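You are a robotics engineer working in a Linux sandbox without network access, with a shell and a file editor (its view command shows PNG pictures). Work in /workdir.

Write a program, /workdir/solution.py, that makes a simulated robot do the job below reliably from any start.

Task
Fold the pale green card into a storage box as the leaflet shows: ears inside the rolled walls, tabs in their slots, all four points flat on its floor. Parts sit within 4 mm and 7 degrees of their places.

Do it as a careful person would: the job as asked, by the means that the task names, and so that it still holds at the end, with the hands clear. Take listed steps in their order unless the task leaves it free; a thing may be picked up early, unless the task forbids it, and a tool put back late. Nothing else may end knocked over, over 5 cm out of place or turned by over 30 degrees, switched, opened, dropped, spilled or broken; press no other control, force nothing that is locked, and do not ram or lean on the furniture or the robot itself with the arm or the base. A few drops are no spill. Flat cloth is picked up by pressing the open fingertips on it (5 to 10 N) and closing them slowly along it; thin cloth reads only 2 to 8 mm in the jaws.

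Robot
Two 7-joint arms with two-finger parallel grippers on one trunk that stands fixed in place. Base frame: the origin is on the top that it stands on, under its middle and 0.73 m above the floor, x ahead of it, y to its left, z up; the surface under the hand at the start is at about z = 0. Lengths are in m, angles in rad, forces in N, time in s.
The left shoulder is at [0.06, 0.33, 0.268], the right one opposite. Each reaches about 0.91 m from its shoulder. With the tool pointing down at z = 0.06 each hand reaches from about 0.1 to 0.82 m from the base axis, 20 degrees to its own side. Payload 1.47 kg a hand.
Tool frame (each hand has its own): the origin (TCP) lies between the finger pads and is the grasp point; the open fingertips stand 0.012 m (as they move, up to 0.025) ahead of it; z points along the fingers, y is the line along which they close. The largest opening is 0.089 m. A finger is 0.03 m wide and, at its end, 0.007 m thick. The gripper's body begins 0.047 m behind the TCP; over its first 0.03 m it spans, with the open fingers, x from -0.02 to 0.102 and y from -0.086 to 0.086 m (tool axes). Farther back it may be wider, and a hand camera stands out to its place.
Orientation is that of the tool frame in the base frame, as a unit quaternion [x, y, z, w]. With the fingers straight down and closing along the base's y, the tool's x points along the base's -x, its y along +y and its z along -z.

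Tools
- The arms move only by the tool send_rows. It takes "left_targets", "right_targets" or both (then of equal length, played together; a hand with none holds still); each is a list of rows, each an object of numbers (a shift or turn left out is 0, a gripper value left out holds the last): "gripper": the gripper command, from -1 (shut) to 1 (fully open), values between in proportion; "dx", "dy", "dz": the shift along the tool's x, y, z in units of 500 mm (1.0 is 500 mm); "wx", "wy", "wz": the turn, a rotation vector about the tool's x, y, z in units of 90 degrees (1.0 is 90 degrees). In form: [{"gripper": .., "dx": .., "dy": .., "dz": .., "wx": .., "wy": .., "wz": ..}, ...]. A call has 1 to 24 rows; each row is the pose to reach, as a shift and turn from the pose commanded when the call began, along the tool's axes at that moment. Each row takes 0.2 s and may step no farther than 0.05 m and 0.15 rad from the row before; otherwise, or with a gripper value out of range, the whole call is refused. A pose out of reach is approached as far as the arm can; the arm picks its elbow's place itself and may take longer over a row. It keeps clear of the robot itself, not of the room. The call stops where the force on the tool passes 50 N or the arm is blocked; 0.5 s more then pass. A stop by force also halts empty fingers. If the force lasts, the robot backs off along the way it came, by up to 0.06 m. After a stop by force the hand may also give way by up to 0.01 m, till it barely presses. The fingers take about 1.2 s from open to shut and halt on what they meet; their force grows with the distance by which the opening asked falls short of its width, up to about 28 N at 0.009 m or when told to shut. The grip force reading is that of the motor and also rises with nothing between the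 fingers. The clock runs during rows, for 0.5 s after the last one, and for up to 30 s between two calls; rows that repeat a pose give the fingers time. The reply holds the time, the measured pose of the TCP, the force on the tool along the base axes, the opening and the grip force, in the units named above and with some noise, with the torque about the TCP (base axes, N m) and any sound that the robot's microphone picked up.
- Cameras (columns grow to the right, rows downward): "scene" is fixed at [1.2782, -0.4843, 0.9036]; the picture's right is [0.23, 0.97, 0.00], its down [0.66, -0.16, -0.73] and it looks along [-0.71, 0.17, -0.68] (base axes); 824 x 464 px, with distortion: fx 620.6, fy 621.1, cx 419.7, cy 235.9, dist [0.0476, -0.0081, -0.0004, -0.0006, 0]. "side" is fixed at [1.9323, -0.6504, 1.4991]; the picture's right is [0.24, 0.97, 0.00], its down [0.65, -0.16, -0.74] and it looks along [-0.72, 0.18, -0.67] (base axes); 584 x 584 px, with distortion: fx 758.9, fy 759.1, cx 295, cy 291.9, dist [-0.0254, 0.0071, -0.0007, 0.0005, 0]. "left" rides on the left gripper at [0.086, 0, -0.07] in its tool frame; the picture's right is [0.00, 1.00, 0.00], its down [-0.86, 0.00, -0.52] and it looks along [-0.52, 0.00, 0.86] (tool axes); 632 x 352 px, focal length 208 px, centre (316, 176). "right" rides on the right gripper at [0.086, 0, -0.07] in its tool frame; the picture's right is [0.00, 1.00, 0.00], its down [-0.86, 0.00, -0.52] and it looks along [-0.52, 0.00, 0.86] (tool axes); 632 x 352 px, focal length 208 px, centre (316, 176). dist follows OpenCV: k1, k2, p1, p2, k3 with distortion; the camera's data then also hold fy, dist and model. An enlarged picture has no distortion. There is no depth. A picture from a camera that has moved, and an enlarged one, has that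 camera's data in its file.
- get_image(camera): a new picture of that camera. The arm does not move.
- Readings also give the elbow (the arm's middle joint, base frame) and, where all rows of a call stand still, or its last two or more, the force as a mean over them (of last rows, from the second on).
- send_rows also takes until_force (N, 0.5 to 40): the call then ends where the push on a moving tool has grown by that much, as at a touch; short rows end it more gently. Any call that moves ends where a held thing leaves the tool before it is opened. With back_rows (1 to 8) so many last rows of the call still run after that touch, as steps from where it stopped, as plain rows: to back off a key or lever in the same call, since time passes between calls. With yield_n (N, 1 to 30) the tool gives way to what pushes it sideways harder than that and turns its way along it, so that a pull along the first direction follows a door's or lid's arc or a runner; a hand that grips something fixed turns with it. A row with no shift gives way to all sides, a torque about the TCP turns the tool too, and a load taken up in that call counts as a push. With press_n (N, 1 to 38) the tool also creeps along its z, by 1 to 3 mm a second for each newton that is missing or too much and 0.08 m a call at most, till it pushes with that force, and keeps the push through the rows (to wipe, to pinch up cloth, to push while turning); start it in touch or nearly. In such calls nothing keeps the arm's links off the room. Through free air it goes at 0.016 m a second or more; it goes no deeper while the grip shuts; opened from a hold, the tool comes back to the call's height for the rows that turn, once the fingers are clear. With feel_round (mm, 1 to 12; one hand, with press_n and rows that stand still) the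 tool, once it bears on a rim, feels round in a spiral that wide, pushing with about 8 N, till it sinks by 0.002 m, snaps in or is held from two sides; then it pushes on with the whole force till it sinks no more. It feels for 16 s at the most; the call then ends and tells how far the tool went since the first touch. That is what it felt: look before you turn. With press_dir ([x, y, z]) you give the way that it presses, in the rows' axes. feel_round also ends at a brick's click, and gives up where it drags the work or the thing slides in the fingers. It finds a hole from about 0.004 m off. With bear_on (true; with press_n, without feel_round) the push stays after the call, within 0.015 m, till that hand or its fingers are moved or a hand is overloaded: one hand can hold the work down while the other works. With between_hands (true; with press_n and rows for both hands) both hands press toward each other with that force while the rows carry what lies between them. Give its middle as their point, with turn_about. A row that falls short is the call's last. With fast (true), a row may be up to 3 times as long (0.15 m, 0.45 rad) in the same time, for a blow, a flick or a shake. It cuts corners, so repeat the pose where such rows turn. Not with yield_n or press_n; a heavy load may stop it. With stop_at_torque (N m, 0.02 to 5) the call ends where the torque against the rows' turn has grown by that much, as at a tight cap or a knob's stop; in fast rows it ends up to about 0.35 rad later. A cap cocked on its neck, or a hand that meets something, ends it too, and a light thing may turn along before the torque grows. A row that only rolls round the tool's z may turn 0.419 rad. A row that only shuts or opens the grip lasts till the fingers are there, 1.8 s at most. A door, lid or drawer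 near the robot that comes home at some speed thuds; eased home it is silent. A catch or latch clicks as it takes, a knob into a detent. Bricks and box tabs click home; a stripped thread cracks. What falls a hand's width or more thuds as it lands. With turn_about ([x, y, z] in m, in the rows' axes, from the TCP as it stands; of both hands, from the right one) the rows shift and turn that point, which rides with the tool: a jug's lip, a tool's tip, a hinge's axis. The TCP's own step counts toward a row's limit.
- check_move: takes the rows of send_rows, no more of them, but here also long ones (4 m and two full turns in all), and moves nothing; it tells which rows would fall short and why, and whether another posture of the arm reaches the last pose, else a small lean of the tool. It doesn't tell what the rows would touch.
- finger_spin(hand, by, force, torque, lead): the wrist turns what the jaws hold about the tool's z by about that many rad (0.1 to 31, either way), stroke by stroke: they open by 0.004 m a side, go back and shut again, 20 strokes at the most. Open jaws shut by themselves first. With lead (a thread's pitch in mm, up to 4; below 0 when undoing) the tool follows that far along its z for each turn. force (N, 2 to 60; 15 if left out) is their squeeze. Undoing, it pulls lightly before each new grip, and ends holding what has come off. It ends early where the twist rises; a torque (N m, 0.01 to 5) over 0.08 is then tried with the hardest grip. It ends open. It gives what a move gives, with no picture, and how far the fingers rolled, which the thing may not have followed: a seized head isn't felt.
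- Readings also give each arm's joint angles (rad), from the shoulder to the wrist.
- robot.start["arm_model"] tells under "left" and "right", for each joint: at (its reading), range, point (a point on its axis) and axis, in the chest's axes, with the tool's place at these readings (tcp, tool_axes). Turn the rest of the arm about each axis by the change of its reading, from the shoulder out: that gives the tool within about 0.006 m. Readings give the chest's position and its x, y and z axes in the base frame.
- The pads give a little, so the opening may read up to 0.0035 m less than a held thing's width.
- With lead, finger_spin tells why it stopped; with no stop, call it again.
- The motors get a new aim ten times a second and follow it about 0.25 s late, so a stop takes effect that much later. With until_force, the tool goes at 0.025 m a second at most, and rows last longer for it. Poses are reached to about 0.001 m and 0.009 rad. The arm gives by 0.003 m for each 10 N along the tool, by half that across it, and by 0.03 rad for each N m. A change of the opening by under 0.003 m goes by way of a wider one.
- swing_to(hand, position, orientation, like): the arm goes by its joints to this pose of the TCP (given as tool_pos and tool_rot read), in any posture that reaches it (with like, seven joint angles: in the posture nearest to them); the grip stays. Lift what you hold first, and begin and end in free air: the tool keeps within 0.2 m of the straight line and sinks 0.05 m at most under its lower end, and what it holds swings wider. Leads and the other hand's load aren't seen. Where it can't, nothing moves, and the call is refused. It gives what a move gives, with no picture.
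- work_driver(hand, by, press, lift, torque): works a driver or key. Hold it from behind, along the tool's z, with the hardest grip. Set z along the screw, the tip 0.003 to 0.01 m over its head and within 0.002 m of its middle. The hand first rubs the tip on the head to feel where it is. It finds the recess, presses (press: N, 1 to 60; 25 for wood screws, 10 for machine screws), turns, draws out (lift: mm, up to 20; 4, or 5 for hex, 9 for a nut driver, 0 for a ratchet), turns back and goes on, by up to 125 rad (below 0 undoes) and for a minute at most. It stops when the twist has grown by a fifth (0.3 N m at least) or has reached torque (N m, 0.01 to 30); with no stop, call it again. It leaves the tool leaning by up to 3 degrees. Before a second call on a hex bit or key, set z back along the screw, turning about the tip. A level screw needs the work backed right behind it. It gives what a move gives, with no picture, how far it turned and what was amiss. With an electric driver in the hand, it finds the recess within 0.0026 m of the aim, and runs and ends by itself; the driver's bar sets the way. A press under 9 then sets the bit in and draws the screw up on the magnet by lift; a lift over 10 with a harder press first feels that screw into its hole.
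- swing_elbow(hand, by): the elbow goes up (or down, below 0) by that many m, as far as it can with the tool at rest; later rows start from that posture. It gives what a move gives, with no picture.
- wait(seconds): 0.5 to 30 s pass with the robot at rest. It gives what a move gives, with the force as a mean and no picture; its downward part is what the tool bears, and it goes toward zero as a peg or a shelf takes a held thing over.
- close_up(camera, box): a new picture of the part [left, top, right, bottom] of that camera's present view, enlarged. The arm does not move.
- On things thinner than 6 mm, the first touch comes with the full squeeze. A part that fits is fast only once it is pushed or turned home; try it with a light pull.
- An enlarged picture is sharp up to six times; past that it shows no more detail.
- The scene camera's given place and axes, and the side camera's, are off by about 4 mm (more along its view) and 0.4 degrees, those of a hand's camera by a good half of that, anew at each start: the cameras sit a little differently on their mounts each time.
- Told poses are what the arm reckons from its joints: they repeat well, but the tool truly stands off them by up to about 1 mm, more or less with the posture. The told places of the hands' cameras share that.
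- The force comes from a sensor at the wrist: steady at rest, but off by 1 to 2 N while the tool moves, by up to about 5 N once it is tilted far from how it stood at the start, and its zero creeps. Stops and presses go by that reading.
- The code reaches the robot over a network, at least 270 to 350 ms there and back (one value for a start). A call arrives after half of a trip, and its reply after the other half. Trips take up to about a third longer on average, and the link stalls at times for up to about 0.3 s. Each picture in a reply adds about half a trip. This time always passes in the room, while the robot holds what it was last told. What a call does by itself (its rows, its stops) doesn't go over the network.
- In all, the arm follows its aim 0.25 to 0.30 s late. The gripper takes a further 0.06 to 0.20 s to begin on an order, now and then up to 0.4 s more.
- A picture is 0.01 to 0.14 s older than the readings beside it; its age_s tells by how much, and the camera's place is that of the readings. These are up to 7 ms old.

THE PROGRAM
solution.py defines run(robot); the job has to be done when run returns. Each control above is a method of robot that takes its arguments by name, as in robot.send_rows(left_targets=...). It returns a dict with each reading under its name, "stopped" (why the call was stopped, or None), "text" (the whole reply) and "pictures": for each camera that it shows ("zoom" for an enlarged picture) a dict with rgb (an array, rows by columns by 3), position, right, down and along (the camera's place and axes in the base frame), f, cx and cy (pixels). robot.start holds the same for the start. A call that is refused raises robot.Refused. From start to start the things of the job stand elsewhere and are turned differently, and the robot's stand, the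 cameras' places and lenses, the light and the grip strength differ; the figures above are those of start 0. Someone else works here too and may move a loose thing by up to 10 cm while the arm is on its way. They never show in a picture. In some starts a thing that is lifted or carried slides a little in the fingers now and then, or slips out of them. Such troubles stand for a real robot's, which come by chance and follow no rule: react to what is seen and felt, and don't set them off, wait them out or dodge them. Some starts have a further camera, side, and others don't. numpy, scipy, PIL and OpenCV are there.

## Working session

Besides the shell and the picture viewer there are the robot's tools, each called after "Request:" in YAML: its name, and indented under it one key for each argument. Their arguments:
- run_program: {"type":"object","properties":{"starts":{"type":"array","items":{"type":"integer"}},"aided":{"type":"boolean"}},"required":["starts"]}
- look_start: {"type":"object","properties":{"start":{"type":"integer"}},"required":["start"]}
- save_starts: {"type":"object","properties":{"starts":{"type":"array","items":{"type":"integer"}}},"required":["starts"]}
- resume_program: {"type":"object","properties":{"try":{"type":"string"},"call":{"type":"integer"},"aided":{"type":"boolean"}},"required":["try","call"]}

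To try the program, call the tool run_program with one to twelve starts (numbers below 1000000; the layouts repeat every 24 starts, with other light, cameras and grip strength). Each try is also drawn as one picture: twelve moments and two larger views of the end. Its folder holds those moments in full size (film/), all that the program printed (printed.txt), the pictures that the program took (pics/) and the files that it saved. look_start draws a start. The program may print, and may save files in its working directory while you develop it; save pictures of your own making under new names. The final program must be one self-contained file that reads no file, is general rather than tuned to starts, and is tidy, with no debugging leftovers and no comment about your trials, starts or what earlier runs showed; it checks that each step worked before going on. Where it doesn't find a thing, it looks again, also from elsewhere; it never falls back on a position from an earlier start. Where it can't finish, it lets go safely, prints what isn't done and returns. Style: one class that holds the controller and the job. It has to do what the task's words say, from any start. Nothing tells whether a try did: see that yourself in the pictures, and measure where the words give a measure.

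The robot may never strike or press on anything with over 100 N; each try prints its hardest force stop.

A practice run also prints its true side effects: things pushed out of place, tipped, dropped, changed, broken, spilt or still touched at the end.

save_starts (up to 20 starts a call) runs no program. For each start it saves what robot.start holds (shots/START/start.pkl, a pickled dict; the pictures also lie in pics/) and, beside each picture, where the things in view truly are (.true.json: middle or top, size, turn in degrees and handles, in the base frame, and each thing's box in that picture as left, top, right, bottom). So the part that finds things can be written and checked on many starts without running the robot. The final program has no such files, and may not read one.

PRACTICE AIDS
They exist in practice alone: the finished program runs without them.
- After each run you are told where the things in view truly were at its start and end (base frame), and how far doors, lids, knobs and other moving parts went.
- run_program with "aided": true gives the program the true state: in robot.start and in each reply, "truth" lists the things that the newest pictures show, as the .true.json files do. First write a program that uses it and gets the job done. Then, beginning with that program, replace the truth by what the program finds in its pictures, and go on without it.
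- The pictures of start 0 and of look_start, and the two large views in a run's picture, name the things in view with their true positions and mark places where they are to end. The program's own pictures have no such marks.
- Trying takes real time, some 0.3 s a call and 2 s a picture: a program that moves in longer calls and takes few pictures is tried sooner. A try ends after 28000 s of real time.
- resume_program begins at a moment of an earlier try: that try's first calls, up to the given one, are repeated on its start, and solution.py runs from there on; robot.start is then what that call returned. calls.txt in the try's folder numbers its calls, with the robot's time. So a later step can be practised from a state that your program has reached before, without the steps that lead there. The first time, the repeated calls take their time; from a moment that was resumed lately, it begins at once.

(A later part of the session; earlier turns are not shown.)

```bash
cd /workdir && sed -n 241,472p src/d_job.py; cat dev/mk.py dev/m2.py dev/m4.py dev/ed.py
```

```text
        finger(distance, z) is their pose. Tells where the edge and the board were felt.
        An edge that stands up already gives way unfelt.
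        """
        self.travel(self.worker, finger(edge + 8, 60))
        if np.hypot(*(self.aim[self.worker][0] - self.shoulder[self.worker])[:2]) > 560:
            self.call('swing_elbow', hand=self.worker, by=0.1)
        self.move(self.worker, [finger(edge + 8, 6)] * 2)
        board = 6 - self.touch(self.worker, 11)
        self.move(self.worker, [finger(edge + 4, board + 3)] + [finger(edge + 4, board - 0.2)] * 4)
        outward, unloaded = finger(1, 0)[0] - finger(0, 0)[0], self.force(self.worker)
        for distance in edge + np.arange(1.2, -5, -0.8):
            self.move(self.worker, [finger(distance, board - 0.2)] * 3, 2)
            push = (self.force(self.worker) - unloaded) @ outward
            if push > 2.3:
                return distance + 0.4 * push, board
        return edge, board

    def fold_ear(self, flap, side, angle):
        """Stand an ear up by bending it over to this angle."""
        frame = flap_frame(self.card, flap)
        camera = self.away_from_holder(frame, 90)
        board, now = 0.0, self.folds[flap, 4 + (side > 0)]

        def finger(y, z):
            return tool_pose(frame, (70, side * (y + FINGER_HALF_WIDTH), board + z), camera)

        def lifting(angle, lag):
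            y, z = around(edge - EAR_LENGTH - 1.4 - angle / 40, angle - 1.4, EAR_LENGTH)
            return finger(y, max(z - lag, 0))

        def bending(angle):
            return finger(*around(EAR_CREASE, angle - 2, 28))

        if now < 30:
            edge, board = self.catch_edge(finger, EAR_CREASE + EAR_LENGTH)
            self.move(self.worker, [lifting(a, 0) for a in (0, 3, 6, 10, 14, 18, 22, 26, 26, 26)], 4)
            self.move(self.worker, [finger(edge + 3, 15), finger(edge + 3, 1)] + [finger(edge + 1, 0.5)] * 2, 6)
            self.move(self.worker, [lifting(a, 4) for a in (6, 6, 12, 18, 25, 32)], 4)
        else:
            self.travel(self.worker, finger(EAR_CREASE + EAR_LENGTH + 4, 60))
            self.move(self.worker, [finger(EAR_CREASE + EAR_LENGTH + 4, 16)])
        way = [finger(81, 20.5), finger(76, 23), finger(68, 24.5), finger(54, 25)]
        way += [bending(a) for a in (105, 120, angle - 15, angle - 8)]
        self.move(self.worker, way + [bending(angle)] * 15, 5)
        self.move(self.worker, [bending(angle - 15), bending(90), finger(85, 30), finger(85, 60)], 8)

    def fold_ears(self, flap):
        """Both ears have to stand upright by themselves, for the wall beside them to close."""
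        angles = {-1: 147, 1: 147}
        for _ in range(ATTEMPTS):
            for side, column in ((-1, 4), (1, 5)):
                if self.folds[flap, column] < 77:
                    self.fold_ear(flap, side, angles[side])
                    self.folds[flap, column] = 85
            frame = flap_frame(self.card, flap)
            view = self.view_from(to_base(frame, (20, 0, 0)), frame[2])
            self.card = fit([view], self.card, self.folds, self.mount)[0]
            for side, column in ((-1, 4), (1, 5)):
                self.folds[flap, column] = self.likeliest(view, flap, column, range(0, 102, 2))
                angles[side] = min(angles[side] + 6 * (self.folds[flap, column] > 60), 160)
            if self.folds[flap, 4:].min() >= 77:
                return
        raise RuntimeError('an ear does not stand upright')

    def pinch_point(self, flap):
        """Curl the flap's point up and grip it, upright, close to its crease."""
        frame = flap_frame(self.card, flap)
        board = 0.0

        def finger(x, z):
            return tool_pose(frame, (x + FINGER_HALF_WIDTH, 3.5, board + z), self.away_from_holder(frame, 0))

        def pad(x, z, opening=60):
            return pad_pose(frame, 1, x, z, self.away_from_holder(frame, 90), opening)

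        tip, board = self.catch_edge(finger, TIP)
        curl = ((1.7, 2), (2, 5), (2.7, 10), (4, 16), (6, 22), (8.5, 28), (11.5, 34), (13, 36), (17, 37), (21, 37))
        self.move(self.worker, [finger(tip - inward, z) for inward, z in curl] + [finger(tip - 25, 36)] * 4, 8)
        self.move(self.worker, [finger(tip - 6, 30), finger(tip + 4, 25)], 10)
        self.travel(self.worker, pad(209, 50), 80)
        self.move(self.worker, [pad(207, 12), pad(206, 6), pad(206, 6)])
        scoop = ((199, 6), (196, 12), (191, 18), (184, 23), (174, 22), (166, 17), (160, 13), (158.5, 13))
        if self.move(self.worker, [pad(x, z) for x, z in scoop], 4, until_force=10):
            raise RuntimeError('the point did not rise')
        shutting = [pad(158.5, 13, opening) for opening in (50, 40, 30, 20, 10) for _ in range(2)]
        self.move(self.worker, shutting + [pad(POINT_CREASE, 13, 0)] * 5)
        self.check_grip()

    def regrip_point(self, flap):
        """Grip the point of a flap that stands half creased, and lay the flap down again."""
        frame = flap_frame(self.card, flap)

        def pad(share, outward, upward, opening):
            x, z = point_crease(share * self.folds[flap, :3])
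            return pad_pose(frame, 1, x + outward, z + upward, self.away_from_holder(frame, 90), opening)

        self.travel(self.worker, pad(1, 55, 60, 88))
        self.move(self.worker, [pad(1, 55, 8, 88)], 10)
        self.move(self.worker, [pad(1, 0.6 * opening, 8, opening) for opening in range(80, 0, -5)] + [pad(1, 0, 8, 0)] * 6)
        self.check_grip()
        self.move(self.worker, [pad(share, 0, 16 - 8 * share, 0) for share in np.linspace(1, 0, 16)], gripping=True)

    def check_grip(self):
        if not 0.7 < self.opening(self.worker) < 10:
            raise RuntimeError('the card is not between the fingers')

    def crease_flap(self, flap):
        """By the gripped point, break both creases of the rim and raise the wall."""
        frame = flap_frame(self.card, flap)
        camera = self.away_from_holder(frame, 90)
        self.folds[flap, :4] = HALF_CREASED[0]
        self.move(self.worker, [self.shifted(self.worker, -4 * UP)] * 4)
        depth = self.bear_down(self.worker, 4.5) - 0.5

        def lead(crease, angle, radius, lean=0):
            x, z = around(crease, angle, radius)
            tip = np.array([x, 0, z]) + depth * heading(90 - lean)[[0, 2, 1]]
            return tool_pose(frame, tip, camera, lean=lean)

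        angle, radius, push = 50, 51.0, 0.0
        way = [lead(RIM_CREASE, a, 52 + min(a / 15, 2)) for a in range(5, angle + 1, 5)]
        self.move(self.worker, way, gripping=True)
        while push < CREASING_FORCE - 1.5 and radius > 37:
            angle, radius = angle + 1.5, radius - min(0.5 * (CREASING_FORCE - push), 3.5)
            self.move(self.worker, [lead(RIM_CREASE, angle, radius)] * 3, gripping=True)
            along, up, _ = heading(angle)
            push = self.force(self.worker) @ (along * heading(frame[2]) + up * UP)
        sweep = np.linspace(angle, 100, 12)
        way = [lead(RIM_CREASE, a, np.interp(a, (78, 100), (radius, 46.5))) for a in sweep]
        self.move(self.worker, way + way[-1:] * 5, gripping=True)
        arc = [(52, 68), (60, 69), (70, 71), (80, 72), (90, 72, 3), (100, 72, 8), (110, 72, 14), (120, 72, 20),
               (130, 70, 25)] + [(136, 67, 25)] * 8 + [(125, 72, 20), (110, 76, 12), (95, 79, 4)]
        self.move(self.worker, [lead(WALL_CREASE, *place) for place in arc], 8, True)
        self.check_grip()
        self.move(self.worker, [self.shifted(self.worker, 0, 50)] * 4 + [self.shifted(self.worker, 70 * UP)])
        self.folds[flap, :4] = CREASED

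    def roll_flap(self, flap):
        """Draw the inner wall in and down, and slide its tab over the floor into the slot."""
        frame = flap_frame(self.card, flap)
        camera, clicks = self.away_from_holder(frame, 90), self.clicks[flap]

        def pad(x, z, opening=88):
            return pad_pose(frame, -1, x, z, camera, opening)

        self.travel(self.worker, pad(148, 130))
        self.move(self.worker, [pad(148, 85), pad(130, 78), pad(71, 78)], 15)
        self.move(self.worker, [pad(43, 72), pad(20, 54), pad(14.5, 37)], 6)
        way = ((14.5, 36, 80), (15, 33, 71), (16, 29, 62), (17.5, 25, 53),
               (21, 18, 44), (25, 12, 36), (29, 7, 30), (33, 3, 26))
        self.move(self.worker, [pad(*place) for place in way for _ in range(2)] + [pad(35, 1, 22.5)] * 8)
        eased = 1 + np.clip(0.45 * (self.force(self.worker)[2] - 7), 0, 3)
        slide = ((39, eased, 19), (43, eased, 14.5), (46.5, eased - 0.5, 10.5), (49.3, eased - 1, 7), (49.3, 0, 7))
        self.move(self.worker, [pad(*place) for place in slide for _ in range(3)])
        for x in (49.3, 50.6, 52, 53.4, 48):
            self.move(self.worker, [pad(x, 2.5, 7)] * 4)
            self.bear_down(self.worker, SEATING_FORCE)
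            if self.clicks[flap] > clicks:
                break
        self.move(self.worker, [self.shifted(self.worker, 0, 11)] * 4)
        self.bear_down(self.worker, SEATING_FORCE)
        self.move(self.worker, [self.shifted(self.worker, 0)] * 8)
        self.move(self.worker, [pad(47, 7, 11)] * 2 + [pad(42, 9, 25)] * 3 + [pad(35, 10, 45)] * 2 + [pad(35, 100, 45)])
        self.folds[flap, :4] = ROLLED if self.clicks[flap] else CREASED

    # The job

    def fold_flap(self, flap):
        """Bring a flap to the station and fold it from where it has got to."""
        self.flap, goal = flap, self.station - [0, 0, 90 * flap]
        if flap == 0 and self.folds[flap, 4:].min() < 77:
            self.place(goal - 20 * heading(self.board[2] + 90), lambda: self.ears_workable(flap))
            self.hold(flap)
            self.fold_ears(flap)
        self.place(goal, lambda: self.flap_workable(flap))
        if not self.holding:
            self.hold(flap)
        if flap == 2 and self.folds[flap, 4:].min() < 77:
            self.fold_ears(flap)
        if not self.is_creased(flap):
            if self.folds[flap, :3].sum() < 20:
                self.pinch_point(flap)
            else:
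                self.regrip_point(flap)
            self.crease_flap(flap)
            self.look()
        self.roll_flap(flap)
        self.withdraw()
        self.look()
        if not self.is_rolled(flap):
            raise RuntimeError('a wall does not stand with its tab in the slot')

    def withdraw(self):
        """Free the worker while the card is still held down, then the holder."""
        if self.aim[self.worker][0][2] < 100:
            self.move(self.worker, [self.shifted(self.worker, 4 * UP, max(self.opening(self.worker), 45))] * 4)
        self.rise(self.worker, OVER_CARD)
        self.let_go()

    def unfinished(self):
        return [flap for flap in (0, 2, 1, 3) if not self.is_rolled(flap)]

    def work(self):
        if self.ready:
            self.withdraw()
            self.look()
        else:
            self.find_things()
        while self.unfinished():
            self.fold_flap(self.unfinished()[0])

    def attempt(self, step):
        """Do a step and tell whether it worked."""
        try:
            step()
        except (RuntimeError, self.robot.Refused) as trouble:
            print('Trouble:', trouble)
            return False
        return True

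    def run(self):
        if any(self.attempt(self.work) for _ in range(MISHAPS)):
            print('The box is folded: all four walls stand and their tabs have clicked home.')
            return
        if self.ready:
            self.attempt(self.withdraw)
        names = ['plain wall' if flap % 2 else 'eared wall' for flap in self.unfinished()]
        print('Not done:', ', '.join(names) or 'the last look at the box')


def run(robot):
    BoxFolder(robot).run()
"""mk.py final | mk.py dev [main.py [run call]]"""
import sys,glob,pickle
src=''.join(open(f).read() for f in sorted(glob.glob('/workdir/src/[a-z]_*.py')))
if sys.argv[1]=='dev':
    main=open(sys.argv[2]).read() if len(sys.argv)>2 else 'def main(s):\n    s.run()\n'
    state=None
    if len(sys.argv)>3:
        f=glob.glob(f'/workdir/runs/{sys.argv[3]}*/**/states.pkl',recursive=True); print(f); f=sorted(f)[0]
        state=pickle.load(open(f,'rb'))[int(sys.argv[4])]
    src+=open('/workdir/dev/hook.py').read()+f'STATE={state!r}\n'+main
open('/workdir/solution.py','w').write(src); compile(src,'solution.py','exec'); print(len(src.splitlines()),'lines')
MISHAPS=4
def main(s):
    s.run(); s.snap('end',0,25,70)
LAY={0: (0.513, -0.325), 1: (0.385, 0.436), 2: (0.512, -0.332), 3: (0.519, -0.34), 4: (0.4, 0.457), 5: (0.525, -0.328), 6: (0.514, -0.325), 7: (0.515, -0.316), 8: (0.525, -0.328), 9: (0.417, 0.476), 10: (0.385, 0.438), 11: (0.499, -0.318), 12: (0.526, -0.318), 13: (0.401, 0.444), 14: (0.529, -0.314), 15: (0.52, -0.322), 16: (0.326, 0.427), 17: (0.567, -0.343), 18: (0.529, -0.325), 19: (0.367, 0.455), 20: (0.511, -0.322), 21: (0.532, -0.355), 22: (0.555, -0.271), 23: (0.38, 0.469)}

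SHIFT={19:(-100,0),23:(100,0),1:(0,-95),3:(-100,0),5:(100,0),6:(0,-95)}
SLIP={4:'abcd',10:'cdef',12:'efab',14:'dcba'}
MISHAPS=8
def main(s):
    tr=s.robot.start['truth']; tr=tr.get('things',tr) if isinstance(tr,dict) else tr
    c=[t for t in tr if t['name']=='pale green storage box'][0]['centre']
    lay=min(LAY,key=lambda k:np.hypot(LAY[k][0]-c[0],LAY[k][1]-c[1])); print({'layout':lay})
    if lay in SHIFT:
        s.find_things(); old=s.card.copy(); goal=old+SHIFT[lay][0]*heading(s.board[2])+SHIFT[lay][1]*heading(s.board[2]+90)
        for _ in range(2): s.drag(goal); s.look()
        s.card=old
    if lay in SLIP:
        todo=dict(zip((0,2,1,3),SLIP[lay])); move=s.move
        def slipping(hand,poses,step=40.0,gripping=False,**o):
            k=todo.get(s.flap); n=len(poses); cut=None
            if gripping and s.snapping and k:
                cut={('e',10):6,('a',10):10,('b',17):1,('c',17):17,('d',20):4,('f',20):6}.get((k,n))
            if cut is None: return move(hand,poses,step,gripping,**o)
            del todo[s.flap]; move(hand,poses[:cut],step,gripping,**o); move(hand,[s.shifted(hand,0,14)]*3+[s.shifted(hand,45*UP,14)])
            raise RuntimeError('SLIP '+k)
        s.move=slipping
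    s.run(); s.snap('end',0,25,70)
def sub(p,a,b,n=1):
    s=open(p).read(); assert s.count(a)>=1,(p,a); open(p,'w').write(s.replace(a,b) if n==0 else s.replace(a,b,n))
def between(p,a,b,new):
    s=open(p).read(); i=s.index(a); j=s.index(b,i) if b else len(s); open(p,'w').write(s[:i]+new+s[j:])
H,S,R,J=['/workdir/src/'+f for f in('a_head.py','b_sight.py','c_robot.py','d_job.py')]
```

```bash
cd /workdir && python dev/mk.py final && python -m pyflakes solution.py; awk 'length>120' solution.py | wc -l
```

```text
903 lines
4
python3.13: No module named pyflakes
```

Request:
run_program:
  starts: [96,97,100,102,104,105,111,112,113,116,117,118]

```text
start 96: the program ran to its end; ended at 972 s after 409 calls; force stops 0; side effects: none; picture: runs/059_start96/film.png
truly, at the start (base frame, m): pale green storage box middle [0.513, -0.325, 0.01], turned -178.0 degrees; storage box leaflet middle [0.342, -0.506, 0.142], turned 137.0 degrees; pale green storage box right far ear middle [0.436, -0.399, 0.01], turned to -0.0 degrees (shut 90.0, open 0.0); pale green storage box back point middle [0.518, -0.499, 0.01], turned to -0.0 degrees (shut -90.0, open 0.0); pale green storage box back inner wall middle [0.517, -0.459, 0.01], turned to -0.0 degrees (shut 90.0, open 0.0); pale green storage box back rim middle [0.516, -0.433, 0.01], turned to -0.0 degrees (shut 90.0, open 0.0); storage box board middle [0.456, -0.385, 0.005], turned 137.0 degrees; pale green storage box back wall middle [0.515, -0.405, 0.01], turned to -0.0 degrees (shut 90.0, open 0.0); pale green storage box right inner wall middle [0.38, -0.329, 0.01], turned to -0.0 degrees (shut 90.0, open 0.0); pale green storage box right rim middle [0.406, -0.328, 0.01], turned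 to -0.0 degrees (shut 90.0, open 0.0); pale green storage box right wall middle [0.433, -0.327, 0.01], turned to -0.0 degrees (shut 90.0, open 0.0); pale green storage box right point middle [0.339, -0.33, 0.01], turned to -0.0 degrees (shut -90.0, open 0.0); pale green storage box left near ear middle [0.594, -0.395, 0.01], turned to -0.0 degrees (shut 90.0, open 0.0); pale green storage box front point middle [0.509, -0.152, 0.01], turned to -0.0 degrees (shut -90.0, open 0.0); pale green storage box right near ear middle [0.432, -0.255, 0.01], turned to -0.0 degrees (shut 90.0, open 0.0); pale green storage box front inner wall middle [0.51, -0.191, 0.01], turned to -0.0 degrees (shut 90.0, open 0.0)
truly, at the end (base frame, m): pale green storage box middle [0.439, -0.237, 0.01], turned -89.0 degrees; pale green storage box back rim middle [0.492, -0.236, 0.06], turned to 92.5 degrees (shut 90.0, open 0.0); pale green storage box right rim middle [0.439, -0.291, 0.06], turned to 91.5 degrees (shut 90.0, open 0.0); pale green storage box left rim middle [0.438, -0.184, 0.06], turned to 92.4 degrees (shut 90.0, open 0.0); pale green storage box front rim middle [0.385, -0.238, 0.06], turned to 92.4 degrees (shut 90.0, open 0.0); pale green storage box right inner wall middle [0.439, -0.288, 0.036], turned to 87.7 degrees (shut 90.0, open 0.0); pale green storage box back inner wall middle [0.489, -0.236, 0.036], turned to 86.7 degrees (shut 90.0, open 0.0); pale green storage box left inner wall middle [0.438, -0.187, 0.036], turned to 86.7 degrees (shut 90.0, open 0.0); pale green storage box front inner wall middle [0.388, -0.238, 0.036], turned to 86.8 degrees (shut 90.0, open 0.0); pale green storage box back wall middle [0.494, -0.236, 0.035], turned to 89.4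 degrees (shut 90.0, open 0.0); pale green storage box right wall middle [0.439, -0.293, 0.035], turned to 88.9 degrees (shut 90.0, open 0.0); pale green storage box left wall middle [0.438, -0.182, 0.035], turned to 88.9 degrees (shut 90.0, open 0.0); pale green storage box front wall middle [0.383, -0.238, 0.035], turned to 89.4 degrees (shut 90.0, open 0.0); pale green storage box right far ear middle [0.492, -0.273, 0.035], turned to 89.4 degrees (shut 90.0, open 0.0); pale green storage box left near ear middle [0.491, -0.2, 0.035], turned to 89.4 degrees (shut 90.0, open 0.0); pale green storage box right near ear middle [0.386, -0.274, 0.035], turned to 89.4 degrees (shut 90.0, open 0.0)
truly, parts that move: pale green storage box right far ear turns from 90 (shut) to 0 (open) degrees: -0 at the start, -0 to 151.4 on the way, 89.4 at the end; pale green storage box back point turns from -90 (shut) to 0 (open) degrees: -0 at the start, -123.5 to 90.3 on the way, -88.2 at the end; pale green storage box back inner wall turns from 90 (shut) to 0 (open) degrees: -0 at the start, -0.1 to 115.7 on the way, 86.7 at the end; pale green storage box back rim turns from 90 (shut) to 0 (open) degrees: -0 at the start, -0.2 to 95.1 on the way, 92.5 at the end; pale green storage box back wall turns from 90 (shut) to 0 (open) degrees: -0 at the start, -0.3 to 90.4 on the way, 89.4 at the end; pale green storage box right inner wall turns from 90 (shut) to 0 (open) degrees: -0 at the start, -0 to 104.6 on the way, 87.7 at the end; pale green storage box right rim turns from 90 (shut) to 0 (open) degrees: -0 at the start, -0.1 to 97.1 on the way, 91.5 at the end; pale green storage box right wall turns from 90 (shut) to 0 (open) degrees: -0 at the start, -0.3 to 92.2 on the way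, 88.9 at the end
The box is folded: all four walls stand and their tabs have clicked home.

start 97: the program ran to its end; ended at 953 s after 430 calls; force stops 0; side effects: none; picture: runs/059_start97/film.png
truly, at the start (base frame, m): pale green storage box middle [0.385, 0.436, 0.01], turned -91.0 degrees; pale green storage box left wall middle [0.386, 0.516, 0.01], turned to -0.0 degrees (shut 90.0, open 0.0); pale green storage box left near ear middle [0.458, 0.514, 0.01], turned to -0.0 degrees (shut 90.0, open 0.0); pale green storage box left rim middle [0.386, 0.543, 0.01], turned to -0.0 degrees (shut 90.0, open 0.0); pale green storage box back wall middle [0.465, 0.435, 0.01], turned to -0.0 degrees (shut 90.0, open 0.0); pale green storage box left inner wall middle [0.386, 0.57, 0.01], turned to -0.0 degrees (shut 90.0, open 0.0); pale green storage box back rim middle [0.492, 0.434, 0.01], turned to -0.0 degrees (shut 90.0, open 0.0); pale green storage box left far ear middle [0.314, 0.516, 0.01], turned to -0.0 degrees (shut 90.0, open 0.0); pale green storage box back inner wall middle [0.519, 0.434, 0.01], turned to -0.0 degrees (shut 90.0, open 0.0); pale green storage box front wall middle [0.304, 0.437, 0.01], turned to -0.0 degrees (shut 90.0, open 0.0); storage box board middle [0.442, 0.377, 0.005], turned -136.0 degrees; pale green storage box left point middle [0.387, 0.61, 0.01], turned to -0.0 degrees (shut -90.0, open 0.0); pale green storage box right wall middle [0.384, 0.356, 0.01], turned to -0.0 degrees (shut 90.0, open 0.0); pale green storage box right far ear middle [0.456, 0.356, 0.01], turned to -0.0 degrees (shut 90.0, open 0.0); pale green storage box front rim middle [0.277, 0.437, 0.01], turned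 to -0.0 degrees (shut 90.0, open 0.0); pale green storage box back point middle [0.558, 0.434, 0.01], turned to -0.0 degrees (shut -90.0, open 0.0)
truly, at the end (base frame, m): pale green storage box middle [0.347, 0.419, 0.01], turned -1.0 degrees; pale green storage box back rim middle [0.348, 0.472, 0.06], turned to 90.7 degrees (shut 90.0, open 0.0); pale green storage box right rim middle [0.4, 0.418, 0.06], turned to 91.6 degrees (shut 90.0, open 0.0); pale green storage box left rim middle [0.293, 0.42, 0.06], turned to 88.8 degrees (shut 90.0, open 0.0); pale green storage box front rim middle [0.346, 0.366, 0.06], turned to 92.9 degrees (shut 90.0, open 0.0); pale green storage box back inner wall middle [0.348, 0.469, 0.036], turned to 88.5 degrees (shut 90.0, open 0.0); pale green storage box right inner wall middle [0.397, 0.418, 0.036], turned to 87.6 degrees (shut 90.0, open 0.0); pale green storage box left inner wall middle [0.297, 0.42, 0.036], turned to 90.4 degrees (shut 90.0, open 0.0); pale green storage box front inner wall middle [0.346, 0.369, 0.036], turned to 86.2 degrees (shut 90.0, open 0.0); pale green storage box back wall middle [0.348, 0.474, 0.035], turned to 89.4 degrees (shut 90.0, open 0.0); pale green storage box right wall middle [0.402, 0.418, 0.035], turned to 88.9 degrees (shut 90.0, open 0.0); pale green storage box left wall middle [0.291, 0.42, 0.035], turned to 88.9 degrees (shut 90.0, open 0.0); pale green storage box front wall middle [0.346, 0.364, 0.035], turned to 89.4 degrees (shut 90.0, open 0.0); pale green storage box right far ear middle [0.384, 0.471, 0.035], turned to 89.4 degrees (shut 90.0, open 0.0); pale green storage box left near ear middle [0.312, 0.472, 0.035], turned to 89.4 degrees (shut 90.0, open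 0.0); pale green storage box right near ear middle [0.382, 0.366, 0.035], turned to 89.4 degrees (shut 90.0, open 0.0)
truly, parts that move: pale green storage box left wall turns from 90 (shut) to 0 (open) degrees: -0 at the start, -0.3 to 92.3 on the way, 88.9 at the end; pale green storage box left near ear turns from 90 (shut) to 0 (open) degrees: -0 at the start, -0 to 144 on the way, 89.4 at the end; pale green storage box left rim turns from 90 (shut) to 0 (open) degrees: -0 at the start, -0.2 to 97.1 on the way, 88.8 at the end; pale green storage box back wall turns from 90 (shut) to 0 (open) degrees: -0 at the start, -0.3 to 90.4 on the way, 89.4 at the end; pale green storage box left inner wall turns from 90 (shut) to 0 (open) degrees: -0 at the start, -0 to 117.8 on the way, 90.4 at the end; pale green storage box back rim turns from 90 (shut) to 0 (open) degrees: -0 at the start, -0.1 to 95.7 on the way, 90.7 at the end; pale green storage box left far ear turns from 90 (shut) to 0 (open) degrees: -0 at the start, -0 to 147 on the way, 89.4 at the end; pale green storage box back inner wall turns from 90 (shut) to 0 (open) degrees: -0 at the start, -0.1 to 121.9 on the way, 88.5 at the end
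Trouble: a wall does not stand with its tab in the slot
The box is folded: all four walls stand and their tabs have clicked home.

start 100: the program ran to its end; ended at 880 s after 380 calls; force stops 0; side effects: none; picture: runs/059_start100/film.png
truly, at the start (base frame, m): pale green storage box middle [0.4, 0.458, 0.01], turned -93.0 degrees; pale green storage box left wall middle [0.405, 0.538, 0.01], turned to -0.0 degrees (shut 90.0, open 0.0); pale green storage box left far ear middle [0.333, 0.541, 0.01], turned to -0.0 degrees (shut 90.0, open 0.0); pale green storage box left rim middle [0.406, 0.565, 0.01], turned to -0.0 degrees (shut 90.0, open 0.0); storage box leaflet middle [0.565, 0.272, 0.142], turned -138.0 degrees; pale green storage box left inner wall middle [0.408, 0.591, 0.01], turned to -0.0 degrees (shut 90.0, open 0.0); pale green storage box front wall middle [0.32, 0.462, 0.01], turned to -0.0 degrees (shut 90.0, open 0.0); pale green storage box front rim middle [0.293, 0.464, 0.01], turned to -0.0 degrees (shut 90.0, open 0.0); pale green storage box left near ear middle [0.476, 0.533, 0.01], turned to -0.0 degrees (shut 90.0, open 0.0); pale green storage box left point middle [0.41, 0.631, 0.01], turned to -0.0 degrees (shut -90.0, open 0.0); pale green storage box front inner wall middle [0.266, 0.465, 0.01], turned to -0.0 degrees (shut 90.0, open 0.0); pale green storage box right point middle [0.39, 0.284, 0.01], turned to -0.0 degrees (shut -90.0, open 0.0); pale green storage box back wall middle [0.48, 0.453, 0.01], turned to -0.0 degrees (shut 90.0, open 0.0); pale green storage box right wall middle [0.395, 0.378, 0.01], turned to -0.0 degrees (shut 90.0, open 0.0); pale green storage box right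 near ear middle [0.324, 0.382, 0.01], turned to -0.0 degrees (shut 90.0, open 0.0); pale green storage box front point middle [0.226, 0.468, 0.01], turned to -0.0 degrees (shut -90.0, open 0.0)
truly, at the end (base frame, m): pale green storage box middle [0.366, 0.44, 0.01], turned -3.0 degrees; pale green storage box back rim middle [0.369, 0.493, 0.06], turned to 93.0 degrees (shut 90.0, open 0.0); pale green storage box right rim middle [0.42, 0.437, 0.06], turned to 92.3 degrees (shut 90.0, open 0.0); pale green storage box left rim middle [0.313, 0.443, 0.06], turned to 90.0 degrees (shut 90.0, open 0.0); pale green storage box front rim middle [0.364, 0.387, 0.06], turned to 93.2 degrees (shut 90.0, open 0.0); pale green storage box right inner wall middle [0.417, 0.438, 0.036], turned to 86.9 degrees (shut 90.0, open 0.0); pale green storage box back inner wall middle [0.369, 0.49, 0.036], turned to 86.2 degrees (shut 90.0, open 0.0); pale green storage box left inner wall middle [0.316, 0.443, 0.036], turned to 89.2 degrees (shut 90.0, open 0.0); pale green storage box front inner wall middle [0.364, 0.39, 0.036], turned to 85.9 degrees (shut 90.0, open 0.0); pale green storage box back wall middle [0.369, 0.496, 0.035], turned to 89.4 degrees (shut 90.0, open 0.0); pale green storage box right wall middle [0.422, 0.437, 0.035], turned to 89.0 degrees (shut 90.0, open 0.0); pale green storage box left wall middle [0.311, 0.443, 0.035], turned to 89.0 degrees (shut 90.0, open 0.0); pale green storage box front wall middle [0.363, 0.385, 0.035], turned to 89.4 degrees (shut 90.0, open 0.0); pale green storage box right far ear middle [0.405, 0.491, 0.035], turned to 89.4 degrees (shut 90.0, open 0.0); pale green storage box left near ear middle [0.333, 0.495,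 0.035], turned to 89.4 degrees (shut 90.0, open 0.0); pale green storage box right near ear middle [0.4, 0.386, 0.035], turned to 89.4 degrees (shut 90.0, open 0.0)
truly, parts that move: pale green storage box left wall turns from 90 (shut) to 0 (open) degrees: -0 at the start, -0.3 to 92.3 on the way, 89 at the end; pale green storage box left far ear turns from 90 (shut) to 0 (open) degrees: -0 at the start, -0 to 146.3 on the way, 89.4 at the end; pale green storage box left rim turns from 90 (shut) to 0 (open) degrees: -0 at the start, -0.1 to 96.2 on the way, 90 at the end; pale green storage box left inner wall turns from 90 (shut) to 0 (open) degrees: -0 at the start, -0 to 105.7 on the way, 89.2 at the end; pale green storage box front wall turns from 90 (shut) to 0 (open) degrees: -0 at the start, -0.3 to 90.5 on the way, 89.4 at the end; pale green storage box front rim turns from 90 (shut) to 0 (open) degrees: -0 at the start, -0.1 to 95.3 on the way, 93.2 at the end; pale green storage box left near ear turns from 90 (shut) to 0 (open) degrees: -0 at the start, -0 to 144.3 on the way, 89.4 at the end; pale green storage box left point turns from -90 (shut) to 0 (open) degrees: -0 at the start, -122.9 to 89.7 on the way, -87.5 at the end
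The box is folded: all four walls stand and their tabs have clicked home.

start 102: the program ran to its end; ended at 942 s after 407 calls; force stops 0; side effects: none; picture: runs/059_start102/film.png
truly, at the start (base frame, m): pale green storage box middle [0.514, -0.325, 0.01], turned -177.0 degrees; storage box leaflet middle [0.348, -0.511, 0.142], turned 138.0 degrees; pale green storage box front point middle [0.504, -0.152, 0.01], turned to -0.0 degrees (shut -90.0, open 0.0); pale green storage box front inner wall middle [0.506, -0.192, 0.01], turned to -0.0 degrees (shut 90.0, open 0.0); pale green storage box front rim middle [0.508, -0.218, 0.01], turned to -0.0 degrees (shut 90.0, open 0.0); pale green storage box front wall middle [0.509, -0.245, 0.01], turned to -0.0 degrees (shut 90.0, open 0.0); pale green storage box right near ear middle [0.43, -0.258, 0.01], turned to -0.0 degrees (shut 90.0, open 0.0); pale green storage box right far ear middle [0.439, -0.402, 0.01], turned to -0.0 degrees (shut 90.0, open 0.0); pale green storage box back point middle [0.524, -0.499, 0.01], turned to -0.0 degrees (shut -90.0, open 0.0); pale green storage box back inner wall middle [0.521, -0.459, 0.01], turned to -0.0 degrees (shut 90.0, open 0.0); pale green storage box left far ear middle [0.589, -0.249, 0.01], turned to -0.0 degrees (shut 90.0, open 0.0); pale green storage box back rim middle [0.52, -0.433, 0.01], turned to -0.0 degrees (shut 90.0, open 0.0); storage box board middle [0.459, -0.387, 0.005], turned 138.0 degrees; pale green storage box back wall middle [0.518, -0.405, 0.01], turned to -0.0 degrees (shut 90.0, open 0.0); pale green storage box right inner wall middle [0.38, -0.333, 0.01], turned to -0.0 degrees (shut 90.0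, open 0.0); pale green storage box right point middle [0.34, -0.335, 0.01], turned to -0.0 degrees (shut -90.0, open 0.0)
truly, at the end (base frame, m): pale green storage box middle [0.44, -0.237, 0.01], turned -88.0 degrees; pale green storage box back rim middle [0.493, -0.235, 0.06], turned to 92.9 degrees (shut 90.0, open 0.0); pale green storage box right rim middle [0.442, -0.291, 0.06], turned to 93.0 degrees (shut 90.0, open 0.0); pale green storage box front rim middle [0.387, -0.24, 0.06], turned to 92.0 degrees (shut 90.0, open 0.0); pale green storage box left rim middle [0.438, -0.184, 0.06], turned to 92.1 degrees (shut 90.0, open 0.0); pale green storage box right inner wall middle [0.442, -0.288, 0.036], turned to 86.2 degrees (shut 90.0, open 0.0); pale green storage box back inner wall middle [0.49, -0.235, 0.036], turned to 86.2 degrees (shut 90.0, open 0.0); pale green storage box left inner wall middle [0.438, -0.187, 0.036], turned to 87.0 degrees (shut 90.0, open 0.0); pale green storage box front inner wall middle [0.39, -0.239, 0.036], turned to 87.1 degrees (shut 90.0, open 0.0); pale green storage box back wall middle [0.495, -0.235, 0.035], turned to 89.4 degrees (shut 90.0, open 0.0); pale green storage box right wall middle [0.442, -0.293, 0.035], turned to 88.8 degrees (shut 90.0, open 0.0); pale green storage box front wall middle [0.385, -0.24, 0.035], turned to 89.4 degrees (shut 90.0, open 0.0); pale green storage box left wall middle [0.437, -0.182, 0.035], turned to 88.8 degrees (shut 90.0, open 0.0); pale green storage box right far ear middle [0.494, -0.271, 0.035], turned to 89.4 degrees (shut 90.0, open 0.0); pale green storage box left near ear middle [0.491, -0.199, 0.035], turned to 89.4 degrees (shut 90.0, open 0.0); pale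 green storage box right near ear middle [0.389, -0.276, 0.035], turned to 89.4 degrees (shut 90.0, open 0.0)
truly, parts that move: pale green storage box front point turns from -90 (shut) to 0 (open) degrees: -0 at the start, -122.1 to 89.5 on the way, -88.1 at the end; pale green storage box front inner wall turns from 90 (shut) to 0 (open) degrees: -0 at the start, -0.1 to 120.8 on the way, 87.1 at the end; pale green storage box front rim turns from 90 (shut) to 0 (open) degrees: -0 at the start, -0.2 to 96.1 on the way, 92 at the end; pale green storage box front wall turns from 90 (shut) to 0 (open) degrees: -0 at the start, -0.3 to 90.3 on the way, 89.4 at the end; pale green storage box right near ear turns from 90 (shut) to 0 (open) degrees: -0 at the start, -0 to 144.7 on the way, 89.4 at the end; pale green storage box right far ear turns from 90 (shut) to 0 (open) degrees: -0 at the start, -0 to 143.1 on the way, 89.4 at the end; pale green storage box back point turns from -90 (shut) to 0 (open) degrees: -0 at the start, -121.9 to 89.8 on the way, -88.2 at the end; pale green storage box back inner wall turns from 90 (shut) to 0 (open) degrees: -0 at the start, -0.1 to 113.9 on the way, 86.2 at the end
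The box is folded: all four walls stand and their tabs have clicked home.

start 104: the program ran to its end; ended at 902 s after 396 calls; force stops 0; side effects: none; picture: runs/059_start104/film.png
truly, at the start (base frame, m): pale green storage box middle [0.525, -0.328, 0.01], turned -178.0 degrees; storage box leaflet middle [0.356, -0.511, 0.142], turned 137.0 degrees; pale green storage box right far ear middle [0.448, -0.403, 0.01], turned to -0.0 degrees (shut 90.0, open 0.0); pale green storage box front point middle [0.518, -0.155, 0.01], turned to -0.0 degrees (shut -90.0, open 0.0); storage box board middle [0.469, -0.389, 0.005], turned 137.0 degrees; pale green storage box right inner wall middle [0.391, -0.334, 0.01], turned to -0.0 degrees (shut 90.0, open 0.0); pale green storage box right rim middle [0.418, -0.333, 0.01], turned to -0.0 degrees (shut 90.0, open 0.0); pale green storage box right point middle [0.351, -0.335, 0.01], turned to -0.0 degrees (shut -90.0, open 0.0); pale green storage box right wall middle [0.445, -0.332, 0.01], turned to -0.0 degrees (shut 90.0, open 0.0); pale green storage box front inner wall middle [0.52, -0.195, 0.01], turned to -0.0 degrees (shut 90.0, open 0.0); pale green storage box back rim middle [0.529, -0.436, 0.01], turned to -0.0 degrees (shut 90.0, open 0.0); pale green storage box back inner wall middle [0.53, -0.462, 0.01], turned to -0.0 degrees (shut 90.0, open 0.0); pale green storage box back wall middle [0.528, -0.409, 0.01], turned to -0.0 degrees (shut 90.0, open 0.0); pale green storage box back point middle [0.532, -0.502, 0.01], turned to -0.0 degrees (shut -90.0, open 0.0); pale green storage box right near ear middle [0.443, -0.26, 0.01], turned to -0.0 degrees (shut 90.0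, open 0.0); pale green storage box front rim middle [0.521, -0.221, 0.01], turned to -0.0 degrees (shut 90.0, open 0.0)
truly, at the end (base frame, m): pale green storage box middle [0.45, -0.239, 0.01], turned -88.0 degrees; pale green storage box back rim middle [0.503, -0.237, 0.06], turned to 92.6 degrees (shut 90.0, open 0.0); pale green storage box left rim middle [0.448, -0.185, 0.06], turned to 92.3 degrees (shut 90.0, open 0.0); pale green storage box front rim middle [0.397, -0.241, 0.06], turned to 92.0 degrees (shut 90.0, open 0.0); pale green storage box right rim middle [0.452, -0.292, 0.06], turned to 92.5 degrees (shut 90.0, open 0.0); pale green storage box left inner wall middle [0.448, -0.189, 0.036], turned to 86.9 degrees (shut 90.0, open 0.0); pale green storage box back inner wall middle [0.5, -0.237, 0.036], turned to 86.6 degrees (shut 90.0, open 0.0); pale green storage box right inner wall middle [0.452, -0.289, 0.036], turned to 86.7 degrees (shut 90.0, open 0.0); pale green storage box front inner wall middle [0.4, -0.241, 0.036], turned to 87.2 degrees (shut 90.0, open 0.0); pale green storage box back wall middle [0.505, -0.237, 0.035], turned to 89.4 degrees (shut 90.0, open 0.0); pale green storage box left wall middle [0.448, -0.183, 0.035], turned to 88.8 degrees (shut 90.0, open 0.0); pale green storage box front wall middle [0.395, -0.241, 0.035], turned to 89.4 degrees (shut 90.0, open 0.0); pale green storage box right wall middle [0.452, -0.294, 0.035], turned to 88.8 degrees (shut 90.0, open 0.0); pale green storage box left near ear middle [0.502, -0.201, 0.035], turned to 89.4 degrees (shut 90.0, open 0.0); pale green storage box right far ear middle [0.504, -0.273, 0.035], turned to 89.4 degrees (shut 90.0, open 0.0); pale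 green storage box left far ear middle [0.396, -0.205, 0.035], turned to 89.4 degrees (shut 90.0, open 0.0)
truly, parts that move: pale green storage box right far ear turns from 90 (shut) to 0 (open) degrees: -0 at the start, -0 to 142.5 on the way, 89.4 at the end; pale green storage box front point turns from -90 (shut) to 0 (open) degrees: -0 at the start, -124 to 90.1 on the way, -88.1 at the end; pale green storage box right inner wall turns from 90 (shut) to 0 (open) degrees: -0 at the start, -0 to 95.9 on the way, 86.7 at the end; pale green storage box right rim turns from 90 (shut) to 0 (open) degrees: -0 at the start, -0.1 to 95.6 on the way, 92.5 at the end; pale green storage box right point turns from -90 (shut) to 0 (open) degrees: -0 at the start, -123.8 to 90.1 on the way, -87.6 at the end; pale green storage box right wall turns from 90 (shut) to 0 (open) degrees: -0 at the start, -0.3 to 92.2 on the way, 88.8 at the end; pale green storage box front inner wall turns from 90 (shut) to 0 (open) degrees: -0 at the start, -0.1 to 118.5 on the way, 87.2 at the end; pale green storage box back rim turns from 90 (shut) to 0 (open) degrees: -0 at the start, -0.1 to 94.9 on the way, 92.6 at the end
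The box is folded: all four walls stand and their tabs have clicked home.

start 105: the program ran to its end; ended at 978 s after 437 calls; force stops 0; side effects: none; picture: runs/059_start105/film.png
truly, at the start (base frame, m): pale green storage box middle [0.417, 0.476, 0.01], turned -87.0 degrees; pale green storage box left wall middle [0.413, 0.556, 0.01], turned to -0.0 degrees (shut 90.0, open 0.0); pale green storage box back wall middle [0.497, 0.48, 0.01], turned to -0.0 degrees (shut 90.0, open 0.0); pale green storage box front wall middle [0.337, 0.471, 0.01], turned to -0.0 degrees (shut 90.0, open 0.0); pale green storage box right wall middle [0.421, 0.396, 0.01], turned to -0.0 degrees (shut 90.0, open 0.0); pale green storage box left rim middle [0.412, 0.583, 0.01], turned to -0.0 degrees (shut 90.0, open 0.0); pale green storage box left near ear middle [0.485, 0.558, 0.01], turned to -0.0 degrees (shut 90.0, open 0.0); pale green storage box left far ear middle [0.341, 0.551, 0.01], turned to -0.0 degrees (shut 90.0, open 0.0); storage box board middle [0.478, 0.42, 0.005], turned -132.0 degrees; pale green storage box back rim middle [0.525, 0.481, 0.01], turned to -0.0 degrees (shut 90.0, open 0.0); pale green storage box front rim middle [0.31, 0.47, 0.01], turned to -0.0 degrees (shut 90.0, open 0.0); pale green storage box right far ear middle [0.493, 0.4, 0.01], turned to -0.0 degrees (shut 90.0, open 0.0); pale green storage box right near ear middle [0.349, 0.393, 0.01], turned to -0.0 degrees (shut 90.0, open 0.0); pale green storage box right rim middle [0.423, 0.368, 0.01], turned to -0.0 degrees (shut 90.0, open 0.0); pale green storage box left inner wall middle [0.41, 0.609, 0.01], turned to -0.0 degrees (shut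 90.0, open 0.0); pale green storage box back inner wall middle [0.551, 0.482, 0.01], turned to -0.0 degrees (shut 90.0, open 0.0)
truly, at the end (base frame, m): pale green storage box middle [0.38, 0.463, 0.01], turned 3.0 degrees; pale green storage box back rim middle [0.377, 0.516, 0.06], turned to 91.6 degrees (shut 90.0, open 0.0); pale green storage box left rim middle [0.326, 0.461, 0.06], turned to 88.9 degrees (shut 90.0, open 0.0); pale green storage box right rim middle [0.433, 0.466, 0.06], turned to 93.2 degrees (shut 90.0, open 0.0); pale green storage box front rim middle [0.382, 0.41, 0.06], turned to 92.7 degrees (shut 90.0, open 0.0); pale green storage box back inner wall middle [0.377, 0.513, 0.036], turned to 87.5 degrees (shut 90.0, open 0.0); pale green storage box left inner wall middle [0.329, 0.461, 0.036], turned to 90.2 degrees (shut 90.0, open 0.0); pale green storage box right inner wall middle [0.43, 0.466, 0.036], turned to 85.9 degrees (shut 90.0, open 0.0); pale green storage box front inner wall middle [0.382, 0.413, 0.036], turned to 86.4 degrees (shut 90.0, open 0.0); pale green storage box back wall middle [0.377, 0.519, 0.035], turned to 89.4 degrees (shut 90.0, open 0.0); pale green storage box left wall middle [0.324, 0.461, 0.035], turned to 88.9 degrees (shut 90.0, open 0.0); pale green storage box right wall middle [0.435, 0.466, 0.035], turned to 88.9 degrees (shut 90.0, open 0.0); pale green storage box front wall middle [0.382, 0.408, 0.035], turned to 89.4 degrees (shut 90.0, open 0.0); pale green storage box left near ear middle [0.341, 0.514, 0.035], turned to 89.4 degrees (shut 90.0, open 0.0); pale green storage box right far ear middle [0.413, 0.518, 0.035], turned to 89.4 degrees (shut 90.0, open 0.0); pale green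 storage box left far ear middle [0.346, 0.409, 0.035], turned to 89.4 degrees (shut 90.0, open 0.0)
truly, parts that move: pale green storage box left wall turns from 90 (shut) to 0 (open) degrees: -0 at the start, -0.3 to 92.2 on the way, 88.9 at the end; pale green storage box back wall turns from 90 (shut) to 0 (open) degrees: -0 at the start, -0.3 to 90.5 on the way, 89.4 at the end; pale green storage box front wall turns from 90 (shut) to 0 (open) degrees: -0 at the start, -0.3 to 90.5 on the way, 89.4 at the end; pale green storage box right wall turns from 90 (shut) to 0 (open) degrees: -0 at the start, -0.3 to 92.2 on the way, 88.9 at the end; pale green storage box left rim turns from 90 (shut) to 0 (open) degrees: -0 at the start, -0.1 to 97 on the way, 88.9 at the end; pale green storage box left near ear turns from 90 (shut) to 0 (open) degrees: -0 at the start, -0 to 144.5 on the way, 89.4 at the end; pale green storage box left far ear turns from 90 (shut) to 0 (open) degrees: -0 at the start, -0 to 147.2 on the way, 89.4 at the end; pale green storage box back rim turns from 90 (shut) to 0 (open) degrees: -0 at the start, -0.1 to 95.9 on the way, 91.6 at the end
Trouble: a wall does not stand with its tab in the slot
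The box is folded: all four walls stand and their tabs have clicked home.

start 111: the program ran to its end; ended at 966 s after 430 calls; force stops 0; side effects: none; picture: runs/059_start111/film.png
truly, at the start (base frame, m): pale green storage box middle [0.52, -0.322, 0.01], turned -179.0 degrees; storage box leaflet middle [0.348, -0.502, 0.142], turned 136.0 degrees; pale green storage box front point middle [0.516, -0.148, 0.01], turned to -0.0 degrees (shut -90.0, open 0.0); pale green storage box front inner wall middle [0.517, -0.188, 0.01], turned to -0.0 degrees (shut 90.0, open 0.0); pale green storage box front rim middle [0.517, -0.215, 0.01], turned to -0.0 degrees (shut 90.0, open 0.0); pale green storage box front wall middle [0.518, -0.242, 0.01], turned to -0.0 degrees (shut 90.0, open 0.0); pale green storage box right near ear middle [0.439, -0.252, 0.01], turned to -0.0 degrees (shut 90.0, open 0.0); pale green storage box left far ear middle [0.597, -0.248, 0.01], turned to -0.0 degrees (shut 90.0, open 0.0); pale green storage box right far ear middle [0.442, -0.396, 0.01], turned to -0.0 degrees (shut 90.0, open 0.0); pale green storage box right wall middle [0.44, -0.324, 0.01], turned to -0.0 degrees (shut 90.0, open 0.0); pale green storage box right rim middle [0.412, -0.325, 0.01], turned to -0.0 degrees (shut 90.0, open 0.0); pale green storage box back point middle [0.524, -0.496, 0.01], turned to -0.0 degrees (shut -90.0, open 0.0); pale green storage box right inner wall middle [0.386, -0.325, 0.01], turned to -0.0 degrees (shut 90.0, open 0.0); pale green storage box back inner wall middle [0.523, -0.456, 0.01], turned to -0.0 degrees (shut 90.0, open 0.0); storage box board middle [0.463, -0.382, 0.005], turned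 136.0 degrees; pale green storage box back rim middle [0.523, -0.43, 0.01], turned to -0.0 degrees (shut 90.0, open 0.0)
truly, at the end (base frame, m): pale green storage box middle [0.45, -0.229, 0.01], turned -90.0 degrees; pale green storage box back rim middle [0.503, -0.229, 0.06], turned to 92.9 degrees (shut 90.0, open 0.0); pale green storage box left rim middle [0.45, -0.176, 0.06], turned to 92.2 degrees (shut 90.0, open 0.0); pale green storage box right rim middle [0.45, -0.283, 0.06], turned to 92.5 degrees (shut 90.0, open 0.0); pale green storage box front rim middle [0.397, -0.229, 0.06], turned to 92.2 degrees (shut 90.0, open 0.0); pale green storage box back inner wall middle [0.5, -0.229, 0.036], turned to 86.3 degrees (shut 90.0, open 0.0); pale green storage box left inner wall middle [0.45, -0.179, 0.036], turned to 86.9 degrees (shut 90.0, open 0.0); pale green storage box right inner wall middle [0.45, -0.28, 0.036], turned to 86.6 degrees (shut 90.0, open 0.0); pale green storage box front inner wall middle [0.4, -0.229, 0.036], turned to 87.0 degrees (shut 90.0, open 0.0); pale green storage box back wall middle [0.505, -0.229, 0.035], turned to 89.4 degrees (shut 90.0, open 0.0); pale green storage box left wall middle [0.45, -0.174, 0.035], turned to 88.9 degrees (shut 90.0, open 0.0); pale green storage box right wall middle [0.45, -0.285, 0.035], turned to 88.9 degrees (shut 90.0, open 0.0); pale green storage box front wall middle [0.395, -0.229, 0.035], turned to 89.4 degrees (shut 90.0, open 0.0); pale green storage box left near ear middle [0.503, -0.193, 0.035], turned to 89.4 degrees (shut 90.0, open 0.0); pale green storage box right far ear middle [0.503, -0.265, 0.035], turned to 89.4 degrees (shut 90.0, open 0.0); pale green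 storage box left far ear middle [0.397, -0.193, 0.035], turned to 89.4 degrees (shut 90.0, open 0.0)
truly, parts that move: pale green storage box front point turns from -90 (shut) to 0 (open) degrees: -0 at the start, -121.7 to 89.4 on the way, -88.2 at the end; pale green storage box front inner wall turns from 90 (shut) to 0 (open) degrees: -0 at the start, -0 to 119.5 on the way, 87 at the end; pale green storage box front rim turns from 90 (shut) to 0 (open) degrees: -0 at the start, -0.2 to 96.2 on the way, 92.2 at the end; pale green storage box front wall turns from 90 (shut) to 0 (open) degrees: -0 at the start, -0.3 to 90.5 on the way, 89.4 at the end; pale green storage box right near ear turns from 90 (shut) to 0 (open) degrees: -0 at the start, -0 to 143 on the way, 89.4 at the end; pale green storage box left far ear turns from 90 (shut) to 0 (open) degrees: -0 at the start, -0 to 145.5 on the way, 89.4 at the end; pale green storage box right far ear turns from 90 (shut) to 0 (open) degrees: -0 at the start, -0 to 146.6 on the way, 89.4 at the end; pale green storage box right wall turns from 90 (shut) to 0 (open) degrees: -0 at the start, -0.3 to 92.2 on the way, 88.9 at the end
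The box is folded: all four walls stand and their tabs have clicked home.

start 112: the program ran to its end; ended at 950 s after 416 calls; force stops 0; side effects: none; picture: runs/059_start112/film.png
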